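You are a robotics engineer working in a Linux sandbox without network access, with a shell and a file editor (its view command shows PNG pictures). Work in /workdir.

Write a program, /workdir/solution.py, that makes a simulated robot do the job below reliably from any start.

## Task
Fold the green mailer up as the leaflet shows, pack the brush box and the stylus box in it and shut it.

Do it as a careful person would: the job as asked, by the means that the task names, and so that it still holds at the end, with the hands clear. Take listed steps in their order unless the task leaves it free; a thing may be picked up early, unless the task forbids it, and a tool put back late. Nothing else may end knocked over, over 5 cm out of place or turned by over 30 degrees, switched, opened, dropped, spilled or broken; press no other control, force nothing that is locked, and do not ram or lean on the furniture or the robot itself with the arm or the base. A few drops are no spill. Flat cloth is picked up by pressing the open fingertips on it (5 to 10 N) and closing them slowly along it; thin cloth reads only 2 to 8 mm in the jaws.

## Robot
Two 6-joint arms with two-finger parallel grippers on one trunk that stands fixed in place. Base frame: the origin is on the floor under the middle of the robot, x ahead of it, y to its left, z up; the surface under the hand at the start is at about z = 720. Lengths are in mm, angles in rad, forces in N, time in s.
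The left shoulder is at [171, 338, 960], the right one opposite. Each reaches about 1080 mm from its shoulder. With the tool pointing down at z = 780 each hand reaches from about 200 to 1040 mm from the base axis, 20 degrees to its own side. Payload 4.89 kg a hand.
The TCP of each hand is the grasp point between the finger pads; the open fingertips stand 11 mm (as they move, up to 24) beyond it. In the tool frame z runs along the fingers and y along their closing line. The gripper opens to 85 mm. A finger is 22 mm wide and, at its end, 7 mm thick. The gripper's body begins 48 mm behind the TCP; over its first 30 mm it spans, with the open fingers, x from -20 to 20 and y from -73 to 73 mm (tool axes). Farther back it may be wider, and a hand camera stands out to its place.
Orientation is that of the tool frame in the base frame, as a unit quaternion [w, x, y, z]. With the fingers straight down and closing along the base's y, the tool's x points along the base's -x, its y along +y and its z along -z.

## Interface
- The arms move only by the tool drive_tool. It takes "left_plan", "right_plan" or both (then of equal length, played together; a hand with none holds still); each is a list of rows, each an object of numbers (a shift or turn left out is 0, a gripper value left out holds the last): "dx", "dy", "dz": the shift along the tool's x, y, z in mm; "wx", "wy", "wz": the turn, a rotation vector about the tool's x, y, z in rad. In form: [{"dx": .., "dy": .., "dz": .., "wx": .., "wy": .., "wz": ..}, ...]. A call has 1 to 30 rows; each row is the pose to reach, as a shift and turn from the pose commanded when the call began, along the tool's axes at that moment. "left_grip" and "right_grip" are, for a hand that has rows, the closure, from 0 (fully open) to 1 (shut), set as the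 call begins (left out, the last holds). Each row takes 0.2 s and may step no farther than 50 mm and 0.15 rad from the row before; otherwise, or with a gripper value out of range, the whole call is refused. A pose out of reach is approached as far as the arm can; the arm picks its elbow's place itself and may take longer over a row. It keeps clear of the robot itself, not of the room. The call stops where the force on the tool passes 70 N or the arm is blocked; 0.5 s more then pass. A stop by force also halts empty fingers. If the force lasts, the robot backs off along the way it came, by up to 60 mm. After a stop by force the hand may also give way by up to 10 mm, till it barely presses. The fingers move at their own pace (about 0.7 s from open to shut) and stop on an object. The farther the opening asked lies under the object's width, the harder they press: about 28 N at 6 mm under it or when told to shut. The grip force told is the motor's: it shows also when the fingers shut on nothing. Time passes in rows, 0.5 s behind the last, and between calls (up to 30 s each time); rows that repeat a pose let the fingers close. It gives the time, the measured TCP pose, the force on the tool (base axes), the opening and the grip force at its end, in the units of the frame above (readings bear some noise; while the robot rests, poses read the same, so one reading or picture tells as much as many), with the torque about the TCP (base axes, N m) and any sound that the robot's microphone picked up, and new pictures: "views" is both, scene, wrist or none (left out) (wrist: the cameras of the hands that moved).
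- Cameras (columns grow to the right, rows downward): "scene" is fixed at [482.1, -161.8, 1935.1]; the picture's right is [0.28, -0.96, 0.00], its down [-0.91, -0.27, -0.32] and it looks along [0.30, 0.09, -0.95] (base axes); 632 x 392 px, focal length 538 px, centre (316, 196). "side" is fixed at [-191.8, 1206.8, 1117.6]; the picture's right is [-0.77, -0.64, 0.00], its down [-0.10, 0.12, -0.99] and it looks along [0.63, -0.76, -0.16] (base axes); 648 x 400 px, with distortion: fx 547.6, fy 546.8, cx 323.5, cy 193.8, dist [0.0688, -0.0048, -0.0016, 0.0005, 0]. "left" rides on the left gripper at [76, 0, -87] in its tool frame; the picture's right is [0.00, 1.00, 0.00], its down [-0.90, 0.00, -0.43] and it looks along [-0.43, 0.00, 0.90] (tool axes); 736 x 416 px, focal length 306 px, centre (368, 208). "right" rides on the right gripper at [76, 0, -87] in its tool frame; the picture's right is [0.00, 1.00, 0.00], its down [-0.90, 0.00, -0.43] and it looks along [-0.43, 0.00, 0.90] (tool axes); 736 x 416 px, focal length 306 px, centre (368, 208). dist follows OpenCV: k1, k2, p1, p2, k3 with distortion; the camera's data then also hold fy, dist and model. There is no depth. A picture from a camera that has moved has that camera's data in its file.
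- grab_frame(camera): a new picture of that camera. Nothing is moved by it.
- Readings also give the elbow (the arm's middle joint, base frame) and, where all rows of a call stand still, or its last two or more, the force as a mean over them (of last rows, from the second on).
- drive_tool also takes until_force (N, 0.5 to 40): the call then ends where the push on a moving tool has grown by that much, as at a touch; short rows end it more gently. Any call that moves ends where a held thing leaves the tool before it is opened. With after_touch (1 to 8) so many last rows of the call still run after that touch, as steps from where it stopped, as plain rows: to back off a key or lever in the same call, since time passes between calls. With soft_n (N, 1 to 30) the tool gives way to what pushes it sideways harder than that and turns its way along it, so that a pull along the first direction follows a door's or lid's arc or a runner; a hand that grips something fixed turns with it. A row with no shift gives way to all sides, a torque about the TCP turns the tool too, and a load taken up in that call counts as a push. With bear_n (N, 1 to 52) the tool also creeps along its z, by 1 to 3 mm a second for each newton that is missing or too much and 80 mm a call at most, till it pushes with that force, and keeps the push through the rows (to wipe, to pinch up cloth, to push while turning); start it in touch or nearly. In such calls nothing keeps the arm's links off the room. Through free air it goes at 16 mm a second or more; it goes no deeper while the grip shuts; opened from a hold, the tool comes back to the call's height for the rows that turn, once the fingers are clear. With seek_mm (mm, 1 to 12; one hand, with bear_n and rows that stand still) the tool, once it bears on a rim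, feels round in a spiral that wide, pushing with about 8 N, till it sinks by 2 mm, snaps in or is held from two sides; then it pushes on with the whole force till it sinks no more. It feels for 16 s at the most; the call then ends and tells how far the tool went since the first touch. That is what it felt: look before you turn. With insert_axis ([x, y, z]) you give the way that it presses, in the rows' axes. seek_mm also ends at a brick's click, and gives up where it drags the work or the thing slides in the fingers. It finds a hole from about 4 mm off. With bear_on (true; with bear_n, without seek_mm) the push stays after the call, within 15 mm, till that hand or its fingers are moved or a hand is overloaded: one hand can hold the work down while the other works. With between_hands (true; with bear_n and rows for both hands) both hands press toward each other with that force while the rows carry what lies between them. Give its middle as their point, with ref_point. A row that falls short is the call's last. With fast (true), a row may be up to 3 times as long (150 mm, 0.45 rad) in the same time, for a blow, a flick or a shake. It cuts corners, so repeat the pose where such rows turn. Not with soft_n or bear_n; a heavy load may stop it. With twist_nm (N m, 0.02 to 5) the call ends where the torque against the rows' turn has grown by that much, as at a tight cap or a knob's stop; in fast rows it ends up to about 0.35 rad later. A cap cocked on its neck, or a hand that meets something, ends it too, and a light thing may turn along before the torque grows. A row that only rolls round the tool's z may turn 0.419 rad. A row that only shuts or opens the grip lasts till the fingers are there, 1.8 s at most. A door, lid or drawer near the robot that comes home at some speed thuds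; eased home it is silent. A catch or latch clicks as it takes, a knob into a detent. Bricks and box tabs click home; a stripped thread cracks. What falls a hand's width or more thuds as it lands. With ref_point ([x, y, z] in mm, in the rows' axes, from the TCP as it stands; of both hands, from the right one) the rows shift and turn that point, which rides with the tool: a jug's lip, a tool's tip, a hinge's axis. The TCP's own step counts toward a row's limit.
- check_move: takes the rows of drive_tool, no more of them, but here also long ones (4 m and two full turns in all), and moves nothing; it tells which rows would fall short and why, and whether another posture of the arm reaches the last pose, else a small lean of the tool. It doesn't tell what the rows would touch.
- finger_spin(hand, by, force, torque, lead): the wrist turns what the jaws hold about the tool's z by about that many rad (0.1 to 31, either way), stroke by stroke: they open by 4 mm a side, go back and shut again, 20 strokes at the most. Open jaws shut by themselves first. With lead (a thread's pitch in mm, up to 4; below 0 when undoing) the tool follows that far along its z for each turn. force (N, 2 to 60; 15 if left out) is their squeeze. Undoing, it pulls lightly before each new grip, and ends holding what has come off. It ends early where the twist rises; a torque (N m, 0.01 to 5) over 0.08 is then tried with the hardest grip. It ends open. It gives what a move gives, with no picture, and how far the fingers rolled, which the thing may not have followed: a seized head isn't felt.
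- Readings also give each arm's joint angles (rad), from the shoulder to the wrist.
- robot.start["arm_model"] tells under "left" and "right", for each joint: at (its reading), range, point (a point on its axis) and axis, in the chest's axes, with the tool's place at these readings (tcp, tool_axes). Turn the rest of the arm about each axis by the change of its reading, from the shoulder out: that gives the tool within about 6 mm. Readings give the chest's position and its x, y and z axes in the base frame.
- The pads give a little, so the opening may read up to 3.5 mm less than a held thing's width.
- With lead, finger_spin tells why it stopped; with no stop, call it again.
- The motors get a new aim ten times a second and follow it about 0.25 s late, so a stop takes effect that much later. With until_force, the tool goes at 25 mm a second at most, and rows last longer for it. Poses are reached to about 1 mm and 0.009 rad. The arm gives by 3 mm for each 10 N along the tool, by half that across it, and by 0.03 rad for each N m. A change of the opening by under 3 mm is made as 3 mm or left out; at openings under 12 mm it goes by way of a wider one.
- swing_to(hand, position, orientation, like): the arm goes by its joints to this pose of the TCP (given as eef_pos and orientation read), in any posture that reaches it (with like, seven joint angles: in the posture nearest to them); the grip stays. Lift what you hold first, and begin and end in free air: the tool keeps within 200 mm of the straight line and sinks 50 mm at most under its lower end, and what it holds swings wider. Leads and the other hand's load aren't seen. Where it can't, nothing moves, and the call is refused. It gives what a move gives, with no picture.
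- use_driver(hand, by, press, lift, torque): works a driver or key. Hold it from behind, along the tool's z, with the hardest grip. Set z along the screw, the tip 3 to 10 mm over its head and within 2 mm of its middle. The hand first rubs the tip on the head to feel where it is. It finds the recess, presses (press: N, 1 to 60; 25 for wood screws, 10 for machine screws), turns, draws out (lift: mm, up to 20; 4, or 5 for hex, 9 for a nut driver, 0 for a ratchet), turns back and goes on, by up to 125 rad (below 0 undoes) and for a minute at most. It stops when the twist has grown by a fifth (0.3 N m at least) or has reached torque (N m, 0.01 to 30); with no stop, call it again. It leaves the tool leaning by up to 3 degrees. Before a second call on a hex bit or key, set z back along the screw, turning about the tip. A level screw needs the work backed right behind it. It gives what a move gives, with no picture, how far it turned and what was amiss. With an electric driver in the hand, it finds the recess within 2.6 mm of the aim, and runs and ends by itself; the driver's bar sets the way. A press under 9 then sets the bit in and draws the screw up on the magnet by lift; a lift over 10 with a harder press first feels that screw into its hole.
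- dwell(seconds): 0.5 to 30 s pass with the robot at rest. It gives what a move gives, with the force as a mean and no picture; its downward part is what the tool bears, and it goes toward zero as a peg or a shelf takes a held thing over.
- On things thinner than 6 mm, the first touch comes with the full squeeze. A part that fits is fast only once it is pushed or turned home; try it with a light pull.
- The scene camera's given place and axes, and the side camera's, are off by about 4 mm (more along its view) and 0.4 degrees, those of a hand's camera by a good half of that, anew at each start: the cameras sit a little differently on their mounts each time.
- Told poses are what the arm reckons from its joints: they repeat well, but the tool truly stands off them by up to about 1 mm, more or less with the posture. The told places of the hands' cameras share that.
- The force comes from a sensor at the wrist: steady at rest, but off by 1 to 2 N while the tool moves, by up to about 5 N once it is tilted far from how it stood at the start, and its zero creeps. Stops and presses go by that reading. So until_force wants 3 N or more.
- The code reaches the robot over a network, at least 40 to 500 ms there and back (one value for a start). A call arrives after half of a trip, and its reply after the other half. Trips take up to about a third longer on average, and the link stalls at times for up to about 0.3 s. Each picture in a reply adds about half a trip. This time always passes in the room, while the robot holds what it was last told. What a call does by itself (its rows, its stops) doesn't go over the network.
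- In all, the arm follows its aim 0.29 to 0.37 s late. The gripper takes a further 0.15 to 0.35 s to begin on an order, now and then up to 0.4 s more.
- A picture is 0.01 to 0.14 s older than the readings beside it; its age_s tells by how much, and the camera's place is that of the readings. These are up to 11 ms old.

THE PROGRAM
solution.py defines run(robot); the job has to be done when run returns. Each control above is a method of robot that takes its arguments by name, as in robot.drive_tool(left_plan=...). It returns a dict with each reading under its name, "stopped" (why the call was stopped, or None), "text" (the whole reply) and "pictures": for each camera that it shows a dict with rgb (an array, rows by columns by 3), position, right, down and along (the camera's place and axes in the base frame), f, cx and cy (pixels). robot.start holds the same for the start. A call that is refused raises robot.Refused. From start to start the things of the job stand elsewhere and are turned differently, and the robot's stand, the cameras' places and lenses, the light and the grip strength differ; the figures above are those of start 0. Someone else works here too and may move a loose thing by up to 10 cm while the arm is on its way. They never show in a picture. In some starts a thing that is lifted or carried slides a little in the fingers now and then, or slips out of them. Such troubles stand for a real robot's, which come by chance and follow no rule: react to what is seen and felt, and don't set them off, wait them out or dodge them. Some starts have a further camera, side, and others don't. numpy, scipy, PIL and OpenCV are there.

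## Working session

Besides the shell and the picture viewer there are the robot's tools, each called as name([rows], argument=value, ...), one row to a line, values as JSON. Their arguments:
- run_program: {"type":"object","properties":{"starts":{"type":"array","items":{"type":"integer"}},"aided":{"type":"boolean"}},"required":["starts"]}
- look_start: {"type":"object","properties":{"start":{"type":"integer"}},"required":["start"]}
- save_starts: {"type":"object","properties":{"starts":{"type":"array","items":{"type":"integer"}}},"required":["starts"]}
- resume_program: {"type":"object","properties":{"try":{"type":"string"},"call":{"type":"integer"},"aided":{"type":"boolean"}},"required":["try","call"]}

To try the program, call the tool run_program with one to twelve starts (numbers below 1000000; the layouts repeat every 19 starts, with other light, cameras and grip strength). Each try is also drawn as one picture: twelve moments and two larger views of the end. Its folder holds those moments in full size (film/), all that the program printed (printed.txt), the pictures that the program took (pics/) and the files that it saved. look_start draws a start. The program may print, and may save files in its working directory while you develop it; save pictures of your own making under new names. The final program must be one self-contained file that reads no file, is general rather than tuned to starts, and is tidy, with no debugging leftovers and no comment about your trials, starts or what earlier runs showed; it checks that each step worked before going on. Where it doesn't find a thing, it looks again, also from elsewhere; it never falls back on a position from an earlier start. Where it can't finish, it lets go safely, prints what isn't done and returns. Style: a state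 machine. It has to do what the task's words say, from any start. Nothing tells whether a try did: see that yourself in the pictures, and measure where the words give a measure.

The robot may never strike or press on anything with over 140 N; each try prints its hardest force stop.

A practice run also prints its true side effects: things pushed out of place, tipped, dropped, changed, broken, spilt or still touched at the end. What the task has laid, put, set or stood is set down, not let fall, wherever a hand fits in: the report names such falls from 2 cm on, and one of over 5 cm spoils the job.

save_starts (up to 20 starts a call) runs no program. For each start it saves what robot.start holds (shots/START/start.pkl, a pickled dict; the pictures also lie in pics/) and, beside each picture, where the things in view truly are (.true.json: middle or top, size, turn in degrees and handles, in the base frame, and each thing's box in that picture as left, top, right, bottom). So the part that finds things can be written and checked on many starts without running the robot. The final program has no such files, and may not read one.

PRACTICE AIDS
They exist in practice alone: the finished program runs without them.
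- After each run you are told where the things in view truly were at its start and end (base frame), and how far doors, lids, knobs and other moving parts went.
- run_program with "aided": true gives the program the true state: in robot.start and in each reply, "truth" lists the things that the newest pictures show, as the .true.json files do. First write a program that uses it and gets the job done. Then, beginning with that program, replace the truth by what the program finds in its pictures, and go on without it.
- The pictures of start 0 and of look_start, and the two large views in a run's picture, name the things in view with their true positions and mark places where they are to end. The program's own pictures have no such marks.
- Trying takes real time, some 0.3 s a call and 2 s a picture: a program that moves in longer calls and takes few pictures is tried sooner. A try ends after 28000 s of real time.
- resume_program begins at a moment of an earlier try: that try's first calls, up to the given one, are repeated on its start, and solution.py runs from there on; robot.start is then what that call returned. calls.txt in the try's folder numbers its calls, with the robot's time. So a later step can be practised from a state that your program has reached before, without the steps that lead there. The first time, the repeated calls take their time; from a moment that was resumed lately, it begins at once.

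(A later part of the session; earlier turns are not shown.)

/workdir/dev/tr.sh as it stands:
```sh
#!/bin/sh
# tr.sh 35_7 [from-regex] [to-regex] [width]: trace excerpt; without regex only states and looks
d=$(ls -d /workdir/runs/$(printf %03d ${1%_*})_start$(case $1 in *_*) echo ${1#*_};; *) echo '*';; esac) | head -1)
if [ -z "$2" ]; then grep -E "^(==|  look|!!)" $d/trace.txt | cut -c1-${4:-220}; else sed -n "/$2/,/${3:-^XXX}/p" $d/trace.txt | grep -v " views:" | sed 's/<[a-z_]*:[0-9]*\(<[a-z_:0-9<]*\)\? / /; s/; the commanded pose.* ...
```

```bash
cd /workdir/dev && ./tr.sh 39 "" "" 200; ./tr.sh 39 "== lean the lid" "== lift the left" 150; ./tr.sh 39 "== seat the left" "== roll the right side #2" 260
```

```text
== straighten the back wall #1 call 100 t344
  look(0.1s) 105: F=90(-1) B=88(+1) lid=14(-1) tuck=0(+0) lfe=93(-2) lbe=92(-3) rfe=93(-3) rbe=87(-3) x=685(+1.2) y=-12(-0.1) yaw=-51(+0.0)
== lean the lid back #1 call 105 t361
  look(0.1s) 108: F=90(-1) lid=14(-0) tuck=0(-0) lfe=93(-1) lbe=92(-3) rfe=93(-2) rbe=87(-2) x=685(-0.0) y=-12(-0.9) yaw=-51(-0.4) B=?(88)
  look(0.1s) 119: F=90(-1) lid=-35(+4) tuck=0(-1) lfe=93(-1) lbe=90(-3) rfe=93(-4) rbe=87(-3) x=694(+0.5) y=-9(-0.2) yaw=-48(-0.2) B=?(81)
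  look(0.3s) 120: F=90(-1) lid=-35(+4) tuck=0(-1) lfe=93(-1) lbe=90(-3) rfe=93(-3) rbe=87(-3) x=694(+0.7) y=-9(-0.2) yaw=-48(-0.2) B=?(81)
== straighten the back wall #2 call 120 t402
  look(0.1s) 128: F=90(-1) B=83(-0) lid=-28(+1) lfe=93(-2) lbe=90(-3) rfe=93(-3) rbe=87(-3) x=695(+0.3) y=-9(-0.6) yaw=-48(-0.4) tuck=?(-1)
== lift the left side #1 call 128 t430
  look(0.1s) 138: F=90(-1) B=82(-1) lid=-28(+2) lfe=93(-4) lbe=90(-5) lo=43(-2) rfe=93(-3) rbe=87(-3) x=695(+1.5) y=-8(-1.3) yaw=-48(-0.3) tuck=?(-1) lt=?(2) li=?(2)
== roll the left side #1 call 138 t457
  look(0.2s) 154: F=90(-1) B=82(-2) lid=-28(+3) lfe=90(-1) lbe=90(-8) lo=90(+0) lt=77(+13) li=102(-12) rfe=93(-3) rbe=87(-1) x=696(+1.9) y=-9(-1.3) yaw=-48(-0.1) tuck=?(-0)
== seat the left side #1 call 154 t497
  look(0.1s) 158: F=90(-1) B=88(-2) lid=-29(+3) lt=84(+6) li=95(-5) rfe=93(-3) rbe=87(-1) x=696(+1.5) y=-9(-1.1) yaw=-48(-0.4) tuck=?(-1)
== lift the right side #1 call 158 t508
  look(0.1s) 161: F=90(-1) lid=-29(+4) tuck=-0(-2) lt=84(+6) li=95(-5) rfe=93(-4) rbe=87(-2) x=697(+0.7) y=-10(+0.1) yaw=-48(-0.4) B=?(87)
  look(0.1s) 174: F=90(-1) B=88(-1) lid=-29(+2) lt=84(+6) li=95(-5) rfe=93(-5) rbe=87(-4) ro=42(-0) rt=5(-2) x=698(-1.0) y=-10(-0.5) yaw=-48(-0.4) tuck=?(-2) ri=?(3)
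== roll the right side #1 call 174 t547
!! the right arm fell short of its pose
  look(5.8s) 179: lid=-29(+0) tuck=-0(-2) lt=84(+6) li=95(-5) rfe=93(-4) ro=42(-2) rt=5(-0) ri=1(+4) x=697(+1.2) y=-10(-1.1) yaw=-48(-0.5) B=?(88) F=?(89) rbe=?(84)
== roll the right side #2 call 179 t559
!! the right arm fell short of its pose
  look(5.1s) 187: lid=-29(-1) tuck=-0(-2) lt=84(+6) li=95(-5) rfe=93(-3) ro=42(-2) rt=5(+0) ri=1(+4) x=698(+0.8) y=-10(-1.4) yaw=-49(-0.6) B=?(89) F=?(89) rbe=?(85)
== roll the right side #3 call 187 t583
!! the right arm fell short of its pose
  look(5.0s) 195: lid=-29(-1) tuck=-0(-1) lt=84(+6) li=95(-5) rfe=93(-2) ro=42(-2) rt=5(+0) ri=1(+5) x=698(+0.9) y=-9(-1.5) yaw=-49(-0.5) B=?(89) F=?(89) rbe=?(85)
  look(5.3s) 199: lid=-29(-2) tuck=-0(-0) lt=84(+6) li=95(-5) rfe=93(-3) ro=42(-2) rt=5(+0) ri=1(+5) x=698(+0.8) y=-9(-1.5) yaw=-49(-0.5) B=?(89) F=?(89) rbe=?(85)
== lean the lid back #1 call 105 t361
106 t362.7 release:958 R5 p[ 32.7 -51.6  32.5] f[ 0.6 -0.6 -0.9] g30.1
107 t365.8 leave:916 R12 p[135.1 -66.2 290.7] f[ 0.2 -0.  -1. ] g30.1
  look(0.1s) 108: F=90(-1) lid=14(-0) tuck=0(-0) lfe=93(-1) lbe=92(-3) rfe=93(-2) rbe=87(-2) x=685(-0.0) y=-12(-0.9) yaw=-51(-0.4) B=?(88)
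109 t370.4 enter:912 L18 p[-84.3  19.9  65.3] f[ 1.  -1.8  0.7] g0.0
110 t371.8 press:925 L3 p[-84.2  19.8  57.1] f[ 1.  -1.4  0.8] g0.0
111 t373.9 press:927 L7 p[-83.   19.2  47.9] f[ 0.8 -2.7 14.1] g0.0
112 t375.2 press:932 L3 p[-82.6  18.8  47.8] f[ 0.6 -4.8 22.3] g0.0
113 t379.6 enter:912 L0 p[-82.4  18.6  47.6] f[ 0.3 -4.8 22.5] g0.0 R14 p[ 45.4   5.6 122.8] f[ 1.2 -0.7 -1.8] g0.0
114 t383.9 bend:1170 L0 p[-81.9  18.5  46.3] f[ 2.4 -5.1 20.6] g0.0 R18 p[ 44.9 118.  101.8] f[-0.5 -2.1  1.1] g0.0
115 t390.5 bend:1171 L0 p[-81.9  18.5  46.3] f[ 2.1 -5.1 20.7] g0.0
116 t393.6 bend:1172 L0 p[-81.9  18.5  46.3] f[ 2.2 -5.2 20.8] g0.0 R7 p[ 44.7  57.4 138. ] f[ 0.8 -0.3 -1.9] g0.0
117 t396.9 leave:916 L0 p[-81.9  18.5  46.4] f[ 2.  -5.3 20.9] g0.0 R13 p[134.8 -66.  290.2] f[ 0.   0.2 -1.3] g0.0
118 t401.7 leave:916 L20 p[-135.2  -65.7  290.6] f[-0.  -0.4 -0.1] g0.0
  look(0.1s) 119: F=90(-1) lid=-35(+4) tuck=0(-1) lfe=93(-1) lbe=90(-3) rfe=93(-4) rbe=87(-3) x=694(+0.5) y=-9(-0.2) yaw=-48(-0.2) B=?(81)
  look(0.3s) 120: F=90(-1) lid=-35(+4) tuck=0(-1) lfe=93(-1) lbe=90(-3) rfe=93(-3) rbe=87(-3) x=694(+0.7) y=-9(-0.2) yaw=-48(-0.2) B=?(81)
== straighten the back wall #2 call 120 t402
121 t405.4 enter:912 R11 p[ 33.  -51.8  32.2] f[ 1.  -0.7 -0.5] g30.1
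122 t408.1 hold:944 R7 p[ 32.7 -51.8  31.7] f[ 0.8 -0.7 -0.4] g2.8
123 t409.2 hold:947 R2 p[ 32.8 -51.5  31.7] f[-0.3 -1.7  6.7] g2.8
124 t414.0 enter:912 L20 p[-19.7 193.1  32.5] f[-3.2  2.1  1.7] g0.0 R0 p[ 32.8 -51.5  31.7] f[-0.  -2.   6.7] g2.8
125 t417.1 bend:1170 L12 p[-20.2  56.3  42.7] f[-4.8  8.2  3.7] g0.0 R0 p[ 33.  -52.1  31.7] f[ 1.  -3.3  6.9] g3.1
126 t422.7 bend:1171 L0 p[-20.   56.1  42.6] f[-4.4  7.8  3.4] g0.0 R0 p[ 33.1 -52.3  31.7] f[ 1.1 -3.8  7.1] g2.8
127 t423.8 bend:1172 L2 p[-19.7  76.8  38.3] f[-3.   2.   1.5] g0.0 R0 p[ 33.2 -52.1  31.7] f[ 1.1 -3.7  7.2] g2.8
128 t429.8 leave:916 L25 p[-136.   -65.7  290.5] f[-0.6 -0.4  0.1] g0.0 R0 p[ 33.1 -51.7  31.6] f[ 0.8 -3.   6.3] g2.8
  look(0.1s) 128: F=90(-1) B=83(-0) lid=-28(+1) lfe=93(-2) lbe=90(-3) rfe=93(-3) rbe=87(-3) x=695(+0.3) y=-9(-0.6) yaw=-48(-0.4) tuck=?(-1)
== lift the left side #1 call 128 t430
== seat the left side #1 call 154 t497
155 t500.7 enter:912 L14 p[-84.   -7.9  82.8] f[-0.  -1.2  0.8] g0.0
156 t502.1 press:925 L3 p[-84.2  -8.   68.4] f[ 0.4 -1.2  1.1] g0.0
157 t504.0 press:927 L6 p[-82.9  -8.   63.5] f[-2.1 -2.2 16.8] g0.0 | heard: click
158 t507.7 leave:916 L15 p[-134.9  -65.3  289.3] f[-0.6 -0.3  0.4] g0.0
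  look(0.1s) 158: F=90(-1) B=88(-2) lid=-29(+3) lt=84(+6) li=95(-5) rfe=93(-3) rbe=87(-1) x=696(+1.5) y=-9(-1.1) yaw=-48(-0.4) tuck=?(-1)
== lift the right side #1 call 158 t508
159 t509.5 release:958 R5 p[ 34.5 -50.8  34.8] f[ 0.6 -0.8 -1. ] g30.1
160 t512.7 leave:916 R12 p[135.4 -65.5 293.4] f[ 0.5 -0.5 -1. ] g30.1
  look(0.1s) 161: F=90(-1) lid=-29(+4) tuck=-0(-2) lt=84(+6) li=95(-5) rfe=93(-4) rbe=87(-2) x=697(+0.7) y=-10(+0.1) yaw=-48(-0.4) B=?(87)
162 t515.9 enter:912 L11 p[-33.7 -51.5  32.1] f[-1.9  0.2  0.5] g30.1
163 t518.4 hold:944 L7 p[-33.4 -51.5  31.5] f[-1.9  0.3  0.4] g2.8
164 t519.6 hold:947 L2 p[-33.3 -51.3  31.4] f[-1.8 -0.4  6.8] g2.8
165 t522.9 enter:912 L0 p[-33.2 -51.3  31.3] f[-1.7  0.2  6.9] g2.8 R13 p[228.5 -20.3   5. ] f[ 0.5 -0.5  0.2] g0.0
166 t524.7 bear_on_table:1138 L0 p[-33.2 -51.3  31.2] f[-2.3  0.1  6.6] g2.8 R5 p[228.5 -20.2   0. ] f[-0.1 -1.4  5.1] g0.0
167 t525.8 lift_edge:1150 L0 p[-33.2 -51.3  31.1] f[-2.8 -0.   5.4] g2.8 R2 p[228.5 -20.2   0. ] f[-0.1 -1.6  4.3] g0.0
168 t527.7 lift_edge:1154 L6 p[-33.1 -51.6  31. ] f[-8.1 -0.7  6.5] g2.8 R6 p[220.3 -19.7   0.2] f[9.8 0.7 1.5] g0.0
169 t529.2 lift_edge:1162 L0 p[-33.5 -51.7  31. ] f[-8.5 -0.5  6.1] g2.8 R4 p[219.6 -19.6   8.8] f[ 6.5 -0.2 -0.5] g0.0
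170 t536.0 lift_edge:1163 L0 p[-32.  -51.6  30.8] f[-0.7  0.4  4.1] g2.8 R30 p[127.8 -20.  114.8] f[ 1.4 -0.1 -0.3] g0.0
171 t537.7 lift_edge:1163 L0 p[-31.9 -51.7  30.7] f[-3.7 -0.1  5.5] g2.8 R5 p[107.6 -19.5 117.7] f[ 1.6 -0.2  0.2] g0.0
172 t543.3 lift_edge:1164 L0 p[-32.  -51.6  30.6] f[-2.8 -0.1  5.2] g2.8
173 t544.5 lift_edge:1165 L2 p[-32.8 -51.4  30.6] f[ 0.1 -0.8  5.1] g2.8 R2 p[108.9 -20.  130.9] f[ 0.6 -0.2 -0.6] g0.0
174 t547.0 leave:916 L0 p[-32.8 -51.3  30.6] f[-1.3 -0.1  5.2] g2.8 R9 p[134.4 -65.1 290.3] f[ 0.4 -0.2 -1.2] g0.0
  look(0.1s) 174: F=90(-1) B=88(-1) lid=-29(+2) lt=84(+6) li=95(-5) rfe=93(-5) rbe=87(-4) ro=42(-0) rt=5(-2) x=698(-1.0) y=-10(-0.5) yaw=-48(-0.4) tuck=?(-2) ri=?(3)
== roll the right side #1 call 174 t547
175 t549.7 enter:912 L0 p[-32.5 -50.6  30.5] f[-2.   0.7  6.1] g2.8 R16 p[216.  -14.4 256.4] f[ 0.3 -0.9 -1.7] g76.3 | right hand out of reach, approached as far as the arm can: row 9 (row 9: joint 3 at its end (1 is at the shoulder); shor
!! the right arm fell short of its pose
176 t552.5 recover:1550 L5 p[-32.8 -50.7  31.1] f[-1.2  0.5  0.7] g27.9 R5 p[215.5 -14.6 256.6] f[ 0.5 -1.1 -1.4] g76.3
177 t554.2 recover:1551 L5 p[-62.6 -51.1  92.5] f[-1.8  0.4  0.3] g27.9 R5 p[209.5 -28.2 256.3] f[ 0.8 -0.7 -1.8] g76.3
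178 t555.7 recover:1552 L4 p[-62.7 -51.2 243.6] f[-1.6 -0.1  0.1] g27.9 R4 p[209.4 -28.1 256.8] f[ 0.7 -0.5 -1.8] g76.3
179 t558.6 leave:916 L11 p[-134.6  -66.6  289. ] f[-0.5 -0.5  0.3] g27.9 R11 p[136.5 -66.9 299.8] f[ 0.9 -0.2 -0.8] g76.3
  look(5.8s) 179: lid=-29(+0) tuck=-0(-2) lt=84(+6) li=95(-5) rfe=93(-4) ro=42(-2) rt=5(-0) ri=1(+4) x=697(+1.2) y=-10(-1.1) yaw=-48(-0.5) B=?(88) F=?(89) rbe=?(84)
== roll the right side #2 call 179 t559
```

```bash
cd /workdir/runs && grep -ho "the commanded pose now l.*" */printed.txt | sort | uniq -c | sort -rn | head -3 | cut -c1-300; sed -n '/^3 t/,/^7 t/p' 035_start7/trace.txt | cut -c1-60,150-400; cd ../dev; ./tr.sh 39 "== roll the left" "== seat the left" 190
```

```text
      1 the commanded pose now lies on the row's line, as far along as the tool got
3 t8.8 place_blank:1062 L1 p[152.3  67.7   7.9] f[-0.4  0.  
4 t11.1 feel_table:1045<place_blank:1064 L11 p[152.3  67.8  nged by as much as was asked; the commanded pose now li
5 t13.4 feel_table:1045<place_blank:1064 R11 p[-151.4  -66.4 changed by as much as was asked; the commanded pose now l
6 t14.9 place_blank:1069 L4 p[145.9  60.8   0.1] f[2.3 1.5 4
7 t21.7 place_blank:1070 L30 p[ 82.7 -68.4  -0.1] f[2.6 2.6 
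== roll the left side #1 call 138 t457
139 t461.5 enter:912 L16 p[-192.2   -6.    37.1] f[-2.9  0.7  0.1] g76.0 R0 p[ 31.4 -52.1  31.5] f[-1.3 -1.4  6.6] g2.8
140 t463.9 roll_side:1253 L8 p[-156.8   -5.7   60.6] f[-3.1  0.5  0.2] g76.0 R0 p[ 31.4 -52.1  31.5] f[-0.4 -1.9  6.4] g2.8
141 t466.2 roll_side:1253 L8 p[-117.1   -7.1   77.2] f[-3.   0.5  0. ] g76.0 R0 p[ 31.6 -51.9  31.5] f[ 0.1 -1.3  4.5] g3.1
142 t468.2 roll_side:1253 L6 p[-101.4   -6.6   68.2] f[-4.1  0.6  2.7] g76.0 R0 p[ 31.8 -51.9  31.4] f[ 0.2 -1.8  5.9] g2.8
143 t470.3 roll_side:1253 L6 p[-84.1  -7.   64.8] f[-4.7  0.6  1.2] g85.6 R0 p[ 32.3 -51.8  31.6] f[-0.5 -1.7  6.5] g2.8
144 t472.2 roll_side:1253 L6 p[-73.5  -8.3  59.5] f[-3.1  0.5  1.6] g85.2 R0 p[ 32.4 -51.8  31.5] f[ 1.2 -1.1  5.7] g2.8
145 t474.6 roll_side:1253 L6 p[-67.9  -8.6  49.3] f[-1.9 -0.   1.5] g70.4 R0 p[ 32.4 -51.8  31.5] f[ 1.1 -1.   5.3] g2.8
146 t476.9 roll_side:1253 L6 p[-68.1  -9.3  38.3] f[-0.8  0.5  2.3] g59.5 R0 p[ 32.4 -51.8  31.5] f[ 1.  -0.9  5.4] g2.8
147 t479.3 roll_side:1253 L6 p[-72.4  -9.7  28.4] f[ 0.8 -0.   2.3] g48.0 R0 p[ 32.4 -51.8  31.5] f[ 0.9 -1.1  5.7] g2.8
148 t481.7 roll_side:1253 L5 p[-78.2  -9.7  22.3] f[ 1.2 -0.7  1.8] g35.3 STOP row 5 (left hand): the held thing left the tool
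149 t482.6 roll_side:1253 L1 p[-78.8  -9.9  20.7] f[ 1.1 -0.2  2.2] g35.3
150 t485.6 roll_side:1253 L5 p[-81.7 -10.   19. ] f[ 4.1 -1.6  2. ] g22.3
151 t487.7 roll_side:1253 L5 p[-83.4  -9.8  19.3] f[ 3.4 -1.2  4.3] g16.4
152 t489.8 roll_side:1253 L5 p[-85.2  -9.6  19. ] f[-1.  -1.4  5.9] g9.3
153 t492.6 roll_side:1254 L5 p[-85.6  -9.6  20. ] f[ 0.3 -1.   0.9] g32.5
154 t496.9 leave:916 L18 p[-134.7  -65.8  289.8] f[-0.6 -0.5  0.6] g32.5
  look(0.2s) 154: F=90(-1) B=82(-2) lid=-28(+3) lfe=90(-1) lbe=90(-8) lo=90(+0) lt=77(+13) li=102(-12) rfe=93(-3) rbe=87(-1) x=696(+1.9) y=-9(-1.3) yaw=-48(-0.1) tuck=?(-0)
== seat the left side #1 call 154 t497
```

```bash
cd /workdir/dev && wc -l *.py && cat mk.sh && cat core.py model.py
```

```text
     2 _res.py
    63 arm.py
   119 blank.py
   131 core.py
   107 dry.py
     6 ed.py
    85 fake.py
   255 fold.py
    11 h1.py
    78 hand.py
   166 job.py
     3 ld.py
   128 log.py
    80 machine.py
    63 model.py
    18 mont.py
   180 pack.py
   203 paths.py
    10 r240.py
     9 rs.py
   297 see.py
  2014 total
#!/bin/sh
cd /workdir/dev; cat core.py model.py see.py arm.py hand.py paths.py job.py blank.py fold.py pack.py machine.py "$@" > ../solution.py; python3 -m py_compile ../solution.py
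"""Folds a card mailer from its flat blank, packs two small boxes in it and shuts it."""
import math
import re
from collections import Counter, namedtuple
from functools import partial

import cv2
import numpy as np
from scipy.optimize import least_squares
from scipy.spatial.transform import Rotation

HANDS = ("left", "right")
OTHER = {"left": "right", "right": "left"}
UP = np.array([0.0, 0.0, 1.0])
KEYS = ("dx", "dy", "dz", "wx", "wy", "wz")


def unit(v):
    v = np.asarray(v, float)
    return v / np.linalg.norm(v)


def pose(position=(0, 0, 0), axes=None):
    t = np.eye(4)
    t[:3, 3] = position
    if axes is not None:
        t[:3, :3] = axes
    return t


def axes_of(z, x):
    z = unit(z)
    x = unit(np.asarray(x, float) - z * np.dot(x, z))
    return np.column_stack([x, np.cross(z, x), z])


def turn(axis, degrees, about=(0, 0, 0)):
    r = Rotation.from_rotvec(unit(axis) * math.radians(degrees)).as_matrix()
    about = np.asarray(about, float)
    return pose(about - r @ about, r)


def shift(x=0.0, y=0.0, z=0.0):
    return pose((x, y, z))


def apply(t, points):
    return np.asarray(points, float) @ t[:3, :3].T + t[:3, 3]


def rotvec(a, b):
    return Rotation.from_matrix(a[:3, :3].T @ b[:3, :3]).as_rotvec()


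def blend(a, b, s):
    r = a[:3, :3] @ Rotation.from_rotvec(rotvec(a, b) * s).as_matrix()
    return pose(a[:3, 3] + s * (b[:3, 3] - a[:3, 3]), r)


class Trouble(Exception):
    """A step did not go as planned."""


class Rig:
    """The two arms, driven by whole poses."""

    def __init__(self, robot):
        self.robot = robot
        self.last = robot.start
        self.aim = {h: self.measured(h) for h in HANDS}
        self.clicks = 0
        self.carried = None

    def measured(self, hand):
        w, x, y, z = self.last[hand + "_orientation"]
        return pose(self.last[hand + "_eef_pos"], Rotation.from_quat([x, y, z, w]).as_matrix())

    def force(self, hand):
        return np.array(self.last[hand + "_wrist_force"], float)

    def gap(self, hand):
        return self.last[hand + "_finger_gap"]

    def sync(self, *hands):
        for hand in hands:
            self.aim[hand] = self.measured(hand)

    def note(self, reply):
        self.last = reply
        self.clicks += any(line.startswith("heard") and "click" in line for line in reply["text"].splitlines())

    def dwell(self, seconds):
        self.note(self.robot.dwell(seconds=seconds))

    def move(self, left=None, right=None, step=40.0, swing=0.13, rest=0, views=None, **options):
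        """Goes straight by each hand's poses, step mm and swing rad a row at most, and stays for rest rows.

        Tells why the robot stopped early, if it did."""
        ways = {h: [self.aim[h], *np.reshape(w, (-1, 4, 4))] for h, w in zip(HANDS, (left, right)) if w is not None}
        rows = {h: [] for h in ways}
        for k in range(1, max(map(len, ways.values()))):
            legs = {h: (w[min(k, len(w)) - 1], w[min(k, len(w) - 1)]) for h, w in ways.items()}
            parts = max(max(np.linalg.norm((b - a)[:3, 3]) / step, np.linalg.norm(rotvec(a, b)) / swing) for a, b in legs.values())
            parts = max(1, math.ceil(parts - 1e-6))
            for hand, (a, b) in legs.items():
                rows[hand] += [blend(a, b, (i + 1) / parts) for i in range(parts)]
        rows = {h: r + r[-1:] * rest for h, r in rows.items()}
        count = max(map(len, rows.values()))
        for first in range(0, count, 30):
            call = dict(options, views=views) if views and first + 30 >= count else dict(options)
            for hand in rows:
                a = self.aim[hand]
                call[hand + "_plan"] = [dict(zip(KEYS, map(float, [*((b - a)[:3, 3] @ a[:3, :3]), *rotvec(a, b)])))
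                                        for b in rows[hand][first:first + 30]]
            self.note(self.robot.drive_tool(**call))
            if stopped := self.last["stopped"]:
                self.sync(*rows)
                if "blocked" in stopped or max(np.linalg.norm(self.force(h)) for h in HANDS) > 65:
                    raise Trouble(stopped)
                if "left the tool" in stopped and not self.carried:
                    done = first + int(re.search(r"\d+", stopped)[0]) - 1
                    return self.move(**{h: r[done:] for h, r in rows.items()}, step=step, swing=swing, views=views, **options)
                return stopped
            for hand in rows:
                self.aim[hand] = rows[hand][first:first + 30][-1]
                short = np.linalg.norm((self.measured(hand) - self.aim[hand])[:3, 3])
                if short > 25 or short > 1.5 and hand + " hand out of reach" in self.last["text"]:
                    self.sync(hand)
                if short > 25:
                    raise Trouble("the %s arm fell short of its pose" % hand)
        return None


# ---------------------------------------------------------------- the mailer
# Its frame: origin under the middle of the floor, x along the long side, y toward the lid, z up.

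CARD = 2.7
MID = CARD / 2
WALL_Y, WALL_H = 51.5, 58.1
EAR_X, SIDE_X, TOP_X, INNER_X, END_X = 84.8, 88.2, 146.3, 153.1, 209.8
LID_Y, TUCK_Y, END_Y, WING_X = 109.6, 209.1, 260.5, 77.0
SIDES = {"left": -1, "right": 1}


def mirrored(half):
    return half + [(-x, y) for x, y in reversed(half)]


def build_panels():
    """name -> (parent, a point on the crease, the crease's axis, outline in the flat blank)"""
    notch = [(0, -98.6), (5.5, -100.1), (9.5, -104.1), (11, -LID_Y)]
    panels = {
        "floor": (None, None, None, mirrored([(SIDE_X, -WALL_Y), (SIDE_X, WALL_Y)])),
        "front": ("floor", (0, -WALL_Y), (-1, 0), mirrored(notch + [(86, -LID_Y), (86, -WALL_Y)])[:-1]),
        "back": ("floor", (0, WALL_Y), (1, 0), mirrored([(86, WALL_Y), (86, LID_Y)])),
        "lid": ("back", (0, LID_Y), (1, 0), mirrored([(78.4, LID_Y), (78.4, TUCK_Y)])),
        "tuck": ("lid", (0, TUCK_Y), (1, 0), mirrored([(74, TUCK_Y), (74, 240), (72.4, 248), (68, 254.5), (61.5, 259), (53.5, END_Y)])),
    }
    ear = [(EAR_X, 54.3), (129, 54.3), (133, 58.3), (133, 92), (108, 106), (EAR_X, 107.2)]
    wing = [(WING_X, 111.5), (88, 113.3), (99, 119), (110, 129.5), (120, 142.5), (127.3, 155), (127.3, 185.5), (WING_X, 203)]
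    for side, s in SIDES.items():
        def flip(points, t=1):
            return [(s * x, t * y) for x, y in points]
        axis = (0, -s)
        panels.update({
            side + " front ear": ("front", (s * EAR_X, 0), axis, flip(ear, -1)),
            side + " back ear": ("back", (s * EAR_X, 0), axis, flip(ear)),
            side + " outer": ("floor", (s * SIDE_X, 0), axis, flip([(SIDE_X, -52.8), (147.7, -52.8), (147.7, 52.8), (SIDE_X, 52.8)])),
            side + " top": (side + " outer", (s * TOP_X, 0), axis, flip([(TOP_X, -49.3), (INNER_X, -49.3), (INNER_X, 49.3), (TOP_X, 49.3)])),
            side + " inner": (side + " top", (s * INNER_X, 0), axis, flip([(INNER_X, -49.2), (END_X, -46), (END_X, 46), (INNER_X, 49.2)])),
            side + " wing": ("lid", (s * WING_X, 0), axis, flip(wing)),
        })
    return panels


PANELS = build_panels()


def panel_poses(angles):
    """Where each panel's flat outline goes at these fold angles (degrees; left out is flat)."""
    poses = {}
    for name, (parent, point, axis, _) in PANELS.items():
        poses[name] = np.eye(4) if parent is None else poses[parent] @ turn((*axis, 0), angles.get(name, 0.0), (*point, MID))
    return poses


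def outline(name, z=MID):
    flat = np.array(PANELS[name][3], float)
    return np.column_stack([flat, np.full(len(flat), z)])


Item = namedtuple("Item", "name colour size across hand")
BRUSH = Item("brush box", "blue", (105.0, 36.0, 18.0), 1, "right")
STYLUS = Item("stylus box", "red", (55.0, 42.0, 18.0), 0, "left")
```

```bash
cd /workdir/dev && cat arm.py hand.py paths.py
```

```text
# ---------------------------------------------------------------- the arms

def tip_length(gap):
    """How far the fingertips stand beyond the TCP."""
    return 24.2 - 0.92 * (57.15 - math.sqrt(57.15 ** 2 - (gap / 2 - 5) ** 2))


def gripper_parts(gap):
    """The gripper as the corners of convex parts, in the tool frame."""
    tip, pad = tip_length(gap), gap / 2
    knuckle = (63 + 10 * gap / 85, -66 - 24 * gap / 85)

    def block(x, corners, x0=0.0):
        return np.array([(x0 + s * x, y, z) for s in (-1, 1) for y, z in corners], float)

    def drum(radius, near, far):
        return np.array([(radius * math.cos(a), radius * math.sin(a), z) for a in np.arange(16) * math.pi / 8 for z in (near, far)])

    finger = [block(11, [(pad, tip), (pad + 6.5, tip), (pad + 6.5, tip - 38), (pad, tip - 38)]),
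              block(8.5, [(pad + 6, tip - 7.5), (pad + 12.5, tip - 7.5), (pad + 13, tip - 40), (pad + 6, tip - 40)]),
              block(13.5, [(pad + 1, tip - 38), (pad + 14, tip - 38), (pad + 30, tip - 53), (pad + 25, tip - 62), (pad + 1, tip - 52)]),
              block(7, [(pad + 18, tip - 50), (pad + 30, tip - 50), knuckle, (40, -95), (25, -80)]),
              block(20, [(pad + 2, tip - 44), (pad + 14, tip - 48), (20, -90), (6, -85)])]
    return finger + [p * (1, -1, 1) for p in finger] + [
        block(16, [(-28, -49), (28, -49), (43, -85), (38, -106), (-38, -106), (-43, -85)]),
        drum(38, -103, -200), drum(52, -195, -295),
        block(12, [(-18, -84), (18, -84), (18, -124), (-18, -124)], -47),
        block(19, [(-16, -85), (16, -85), (16, -118), (-16, -118)], 82),
        block(17, [(-8, -103), (8, -103), (8, -128), (-8, -128)], 52)]


class Arm:
    """One arm's kinematics."""

    def __init__(self, model, chest):
        self.at, self.range = np.array(model["at"]), np.array(model["range"])
        self.joints = [i for i, axis in enumerate(model["axis"]) if any(axis)]
        self.axes, self.points = np.array(model["axis"]), np.array(model["point"]) + chest
        self.tool = pose(np.array(model["tcp"]) + chest, np.array(model["tool_axes"]).T)

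    def forward(self, q):
        t, axes, points = np.eye(4), [], []
        for i in self.joints:
            axes.append(t[:3, :3] @ self.axes[i])
            points.append(apply(t, self.points[i]))
            t = t @ turn(self.axes[i], math.degrees(q[i] - self.at[i]), self.points[i])
        return t @ self.tool, np.array(axes), np.array(points)

    def reaches(self, goal):
        """Whether the tool can stand at a pose, rolled as it may be, with the elbow still bent."""
        q = self.at.copy()
        for _ in range(40):
            t, axes, points = self.forward(q)
            miss = np.r_[(goal - t)[:3, 3] / 300, (goal - t)[:3, 2]]
            if np.linalg.norm(miss) < 2e-3:
                return q[3] > 0.3
            slopes = np.vstack([np.cross(axes, t[:3, 3] - points).T / 300, np.cross(axes, t[:3, 2]).T])
            change = np.linalg.solve(slopes.T @ slopes + 1e-3 * np.eye(6), slopes.T @ miss)
            q[self.joints] += change * min(1.0, 0.4 / abs(change).max())
            q = np.clip(q, *self.range.T)
        return False


# ---------------------------------------------------------------- hand poses

OUTWARD = {"left": 90.0, "right": -90.0}
SOFTNESS = 0.37


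def heading(degrees):
    return np.array([math.cos(math.radians(degrees)), math.sin(math.radians(degrees)), 0.0])


def bearing(v):
    return math.degrees(math.atan2(v[1], v[0]))


def wrap(degrees, middle=0.0):
    return (degrees - middle + 180) % 360 - 180 + middle


def stance(camera, lean=0.0, toward=0.0):
    """Fingers down with the camera on that bearing, then the hand leaned over toward a bearing."""
    return turn(heading(toward + 90), lean)[:3, :3] @ axes_of(-UP, heading(camera))


def tip_at(point, axes, gap=0.0, spot=(0.0, 0.0)):
    """The tool pose that has a spot (tool x, y) of the fingertips' end plane at a point."""
    return pose(np.asarray(point, float) - axes @ (*spot, tip_length(gap)), axes)


def tip_of(t, gap=0.0):
    return apply(t, (0, 0, tip_length(gap)))


def sag(axes, gap=0.0):
    """How far the fingertips' lowest corner lies under their middle."""
    return 11 * abs(axes[2, 0]) + (gap / 2 + 6.5) * abs(axes[2, 1])


def standing(x, y, height, axes, gap=0.0):
    """Fingers over a place, their lowest corner at that height."""
    return tip_at((x, y, height + sag(axes, gap)), axes, gap)


def touching(point, normal, axes):
    """Shut fingertips against a face, in front of a point of it."""
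    pads, backs = gripper_parts(0)[:2]
    corners = np.vstack([p[p[:, 2] > tip_length(0) - 8] * (1, s, 1) for p in (pads, backs) for s in (-1, 1)]) - (0, 0, tip_length(0))
    return tip_at(point - normal * (corners @ axes.T @ normal).min(), axes)


def closure(gap):
    return float(np.clip(1 - gap / 85, 0, 1))


def pressed(t, newtons):
    """The command that bears straight down with that force, from a pose that just touches."""
    return raised(t, -SOFTNESS * newtons)


def raised(t, height):
    return shift(z=height) @ t


def passage(hand, a, b):
    """Poses from a to b that roll the wrist the way round that its joint allows."""
    def split(t):
        tilt = np.cross(-UP, t[:3, 2])
        tilt *= math.acos(np.clip(-t[2, 2], -1, 1)) / max(np.linalg.norm(tilt), 1e-9)
        camera = bearing(Rotation.from_rotvec(-tilt).apply(t[:3, 0]))
        return np.r_[tip_of(t), tilt, wrap(camera, OUTWARD[hand] * 1.65)]

    ends = split(a), split(b)
    way = []
    for s in np.linspace(0, 1, 2 + int(abs(ends[1][6] - ends[0][6]) // 45))[1:]:
        v = ends[0] + s * (ends[1] - ends[0])
        way.append(tip_at(v[:3], Rotation.from_rotvec(v[3:6]).as_matrix() @ stance(v[6])))
    return way


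# ---------------------------------------------------------------- fingertip paths, in the mailer's frame

BACK_X, FRONT_X = -20.0, 50.0
WING_EDGE = (-92.0, 197.8)
LID_UPRIGHT = 92.0
LEADING = (-11, 0)


def on_panel(name, angles, x, y, z=0.0):
    """Where a point of the flat blank is at these fold angles; z is 0 on the outside and CARD on the inside."""
    return apply(panel_poses(angles)[name], (x, y, z))


def sweep(first, last, step=8.0):
    return np.linspace(first, last, 2 + int(abs(last - first) // step))


def ramp(share, sideways=30.0):
    """The left hand's stance behind the lid: leaning away from it, and sideways toward its own shoulder."""
    return turn((1, 0, 0), -45 * share)[:3, :3] @ stance(90, sideways * share, 180)


def at_edge(panel, angles, point, outward, depth=0.0, lean=None):
    """Shut fingers with their tips' corner on a panel's cut edge, pressed that deep into it; upright unless leaned."""
    t = panel_poses(angles)[panel]
    lean = sum(angles.values()) if lean is None else lean
    return t @ tip_at((*point, 0.3) - depth * heading(outward), stance(outward, lean, outward), spot=LEADING)


def lid_edge(angle, depth):
    return at_edge("left wing", dict(lid=angle), WING_EDGE, 109, depth)


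def front_edge(angle, depth):
    return at_edge("front", dict(front=angle), (FRONT_X, -LID_Y), -90, depth)


def side_edge(side):
    s = SIDES[side]
    return lambda angle, depth: at_edge(side + " inner", side_angles(side, angle, 0, 0), (s * END_X, -20), 90 - 90 * s, depth)


def lid_push(angle, y=LID_Y + 7, bend=16.0):
    """The fingertips under the lid, near its left edge."""
    return tip_at(on_panel("lid", dict(back=angle, lid=bend), -67, y), ramp(1, 45), spot=LEADING)


def lid_scoop(rest):
    """Shut fingers come in under the raised far edge of the left wing, reach under the lid and slide down to its root."""
    first, last = pose(axes=stance(109, 28, 109)), pose(axes=ramp(1, 45))
    way = []
    for angle, share, under in ((0, 0, 0), (3, 0.25, 1), (6, 0.55, 4), (9, 0.85, 9), (11, 1, 15), (12, 1, 23)):
        edge = on_panel("lid", dict(back=angle, lid=rest + 0.65 * angle), *WING_EDGE)
        if not way:
            start = (edge[2] - 12) / math.cos(math.radians(28))
        way.append(tip_at(edge, blend(first, last, share)[:3, :3], spot=LEADING) @ shift(z=start + under))
    return [shift(*(16 * heading(109))) @ way[0]] + way + [lid_push(a, y, rest + b) for a, y, b in ((17, 165, 9), (25, 145, 11), (36, 128, 9), (50, 117, 4))]


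def wall_push(name, angle):
    """The fingertips on the outside of the front or back wall, standing at that angle."""
    share = np.clip((170 - angle) / 48, 0, 1)
    if name == "back":
        return tip_at(on_panel(name, {name: angle}, BACK_X, WALL_Y + 47), ramp(share), spot=LEADING)
    return tip_at(on_panel(name, {name: angle}, FRONT_X, -WALL_Y - 47), stance(-90, 5 + 30 * share, -90), spot=LEADING)


def look_pose(hand):
    """High on the hand's own side, with the whole mailer in the camera's view."""
    outward = -90 + 64 * SIDES[hand]
    return tip_at(150 * heading(outward) + 290 * UP, stance(outward, 13, outward))


def rest_pose(hand):
    """Out of the other arm's way."""
    return shift(x=130 * SIDES[hand]) @ look_pose(hand)


def peek_pose(hand):
    """The camera over the open mailer."""
    return tip_at((-25 * SIDES[hand], -12, 200), stance(90 - 90 * SIDES[hand]))


def slanted(s, outward, backward):
    """The camera toward the front, the hand leaning out to its side and then toward the back."""
    return turn((1, 0, 0), -backward)[:3, :3] @ stance(-90, outward, 90 - 90 * s)


def ear_push(side, wall, angles, angle):
    """The fingertips low on the outside of an ear that stands at that angle."""
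    s, w, name = SIDES[side], (1 if wall == "back" else -1), "%s %s ear" % (side, wall)
    panel = panel_poses({**angles, name: angle})[name]
    if wall == "back":
        axes, height = slanted(s, np.interp(angle, (-25, 15, 40, 90, 158), (33, 45, 45, 38, 16)), np.interp(angle, (0, 50, 90, 158), (2, -10, -26, -32))), 15
    else:
        axes, height = slanted(s, 15, np.interp(angle, (60, 130), (-10, 0))), 26
    t = touching(apply(panel, (s * (EAR_X + np.interp(angle, (30, 80), (41, 34))), w * (WALL_Y + height), 0)), -panel[:3, 2], axes)
    return raised(t, max(0.0, 6 - tip_of(t)[2] + sag(axes)))


def side_angles(side, outer, top, inner):
    return {side + " outer": outer, side + " top": top, side + " inner": inner}


ROLL_Y = -10.0
ROLL = ((47, 0, 45, 76), (70, 0, 45, 76), (90, 5, 45, 76), (90, 25, 45, 85), (90, 48, 43, 85), (90, 75, 33, 70),
        (90, 95, 22, 59), (90, 120, 10, 48), (90, 143, 2, 35), (90, 162, 0, 23), (90, 174, 0, 14), (90, 180, 0, 9.5))


def roll_over(side, outer, bend, lean, gap):
    """The inner finger on a side flap's inner wall, turned over by that bend; the outer finger backs the outer wall."""
    s, top = SIDES[side], min(bend, 90)
    panel = panel_poses(side_angles(side, outer, top, bend - top))[side + " inner"]
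    axes = slanted(s, lean, -5)
    corners = np.array([(0, -np.sign(s * axes[0, 1]) * (gap / 2 + y), z) for y, z in ((0, 0), (6.5, 0), (12.5, -7.5))]) @ axes.T
    nearest = corners[np.argmax(corners @ panel[:3, 2] + (1e-3, 0, 0))]
    return tip_at(apply(panel, (s * (INNER_X + 42), ROLL_Y, 0)) - nearest, axes, gap)


def wall_top(side):
    """Shut fingers upright on the top of a side wall."""
    return tip_at((SIDES[side] * 84, -8, 63), slanted(SIDES[side], 0, -12))


def lid_prop(back, lid):
    """The fingertips on the inside of the lid, to lean it back."""
    panel = panel_poses(dict(back=back, lid=lid))["lid"]
    axes = slanted(1, 18, np.interp(back + lid, (35, 105), (0, -42)))
    return touching(apply(panel, (45, LID_Y + 78, CARD)), panel[:3, 2], axes)


def wing_grip(side, back, lid, wing):
    """The fingers on both faces of a wing, pointing along the lid toward its root, but never leaning far back."""
    s = SIDES[side]
    panel = panel_poses({"back": back, "lid": lid, side + " wing": wing})[side + " wing"]
    t = panel @ tip_at((s * (WING_X + 28), LID_Y + 64, MID), axes_of((0, -1, 0), (s, 0, 0)))
    return turn((1, 0, 0), max(0.0, LID_UPRIGHT - 6 - back - lid), tip_of(t)) @ t


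def tuck_end(back, lid, tuck, depth=0.0):
    """The side of the shut fingers on the tuck's end edge, pressed that deep toward the lid's hinge."""
    axes = slanted(1, 15, np.interp(back + lid + tuck, (132, 172, 212, 242), (34, 30, 15, -5)))
    edge = on_panel("tuck", dict(back=back, lid=lid, tuck=tuck), 0, END_Y)
    return tip_at(edge - depth * axes[:, 0], axes, spot=LEADING) @ shift(z=14)


STRADDLE = 28.0


def straddle(back, lid, tuck):
    """The front finger on the outside of the tuck, the other over the lid, the hand leaning to the front."""
    point = on_panel("tuck", dict(back=back, lid=lid, tuck=tuck), 0, TUCK_Y + 27)
    return tip_at(point, stance(0, back + lid - 118 + 0.15 * (122 - tuck), -90), STRADDLE, (0, STRADDLE / 2))


def lid_press(back, lid, lean):
    """The rear one of the straddling fingers on the lid."""
    point = on_panel("lid", dict(back=back, lid=lid), 0, TUCK_Y - 27)
    return tip_at(point, stance(0, lean, -90), STRADDLE, (0, -STRADDLE / 2))


def overhead(t):
    return raised(t, max(0.0, 245 - tip_of(t)[2]))


def behind(name):
    """Where the fingers come down clear of a wall that leans outward."""
    return shift(y=105) @ wall_push(name, 55) if name == "back" else shift(y=-30) @ wall_push(name, 21)


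def aside(side, t):
    """Out beside the ears and wings, where the fingers can rise freely."""
    return tip_at((SIDES[side] * 178, tip_of(t)[1], 40), slanted(SIDES[side], 15, -12))


Hold = namedtuple("Hold", "hand pose way gap newtons pinch")


def build_holds():
    """Ways to keep the mailer in place: the touching pose, the poses that lead to it, the opening and the downward force."""
    def pressing(hand, t, newtons, gap=0.0):
        return Hold(hand, t, [raised(t, 25)], gap, newtons, False)

    floor = standing(5, 24, CARD, slanted(-1, 35, -3))
    behind_wall = tip_at((0, WALL_Y + MID - 3, 53), stance(90, 40, 90), 70, LEADING)
    ear = tip_at(on_panel("left back ear", {"back": 89, "left back ear": 90}, -EAR_X - 33, 100.5, MID), stance(-70, 31, -90))
    over_wall = tip_at((0, WALL_Y + 55, 120), stance(90, 15, 90), 70)
    holds = {
        "floor from the front": pressing("right", standing(-25, -24, CARD, stance(0, 48, -90)), 30),
        "floor from the left": Hold("left", floor, [floor @ shift(z=-90), floor @ shift(z=-20)], 0, 42, False),
        "right flap": pressing("right", tip_at((172, 0, CARD), stance(0, 15, 0), 72, (11, 0)), 35, 72),
        "back ear": Hold("left", ear, [ear @ shift(z=-70), raised(ear, 14)], 0, 28, False),
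        "back wall": Hold("left", behind_wall, [over_wall, shift(0, 28, 20) @ behind_wall, shift(y=11) @ behind_wall], 70, 0, False),
    }
    for hand, s in SIDES.items():
        wall = tip_at((33 * s, -WALL_Y, 32), stance(90 - 90 * s, 25, 90 - 90 * s))
        holds["front wall, " + hand] = Hold(hand, wall, [wall @ shift(z=-50)], 30, 8, True)
    return holds


HOLDS = build_holds()
```

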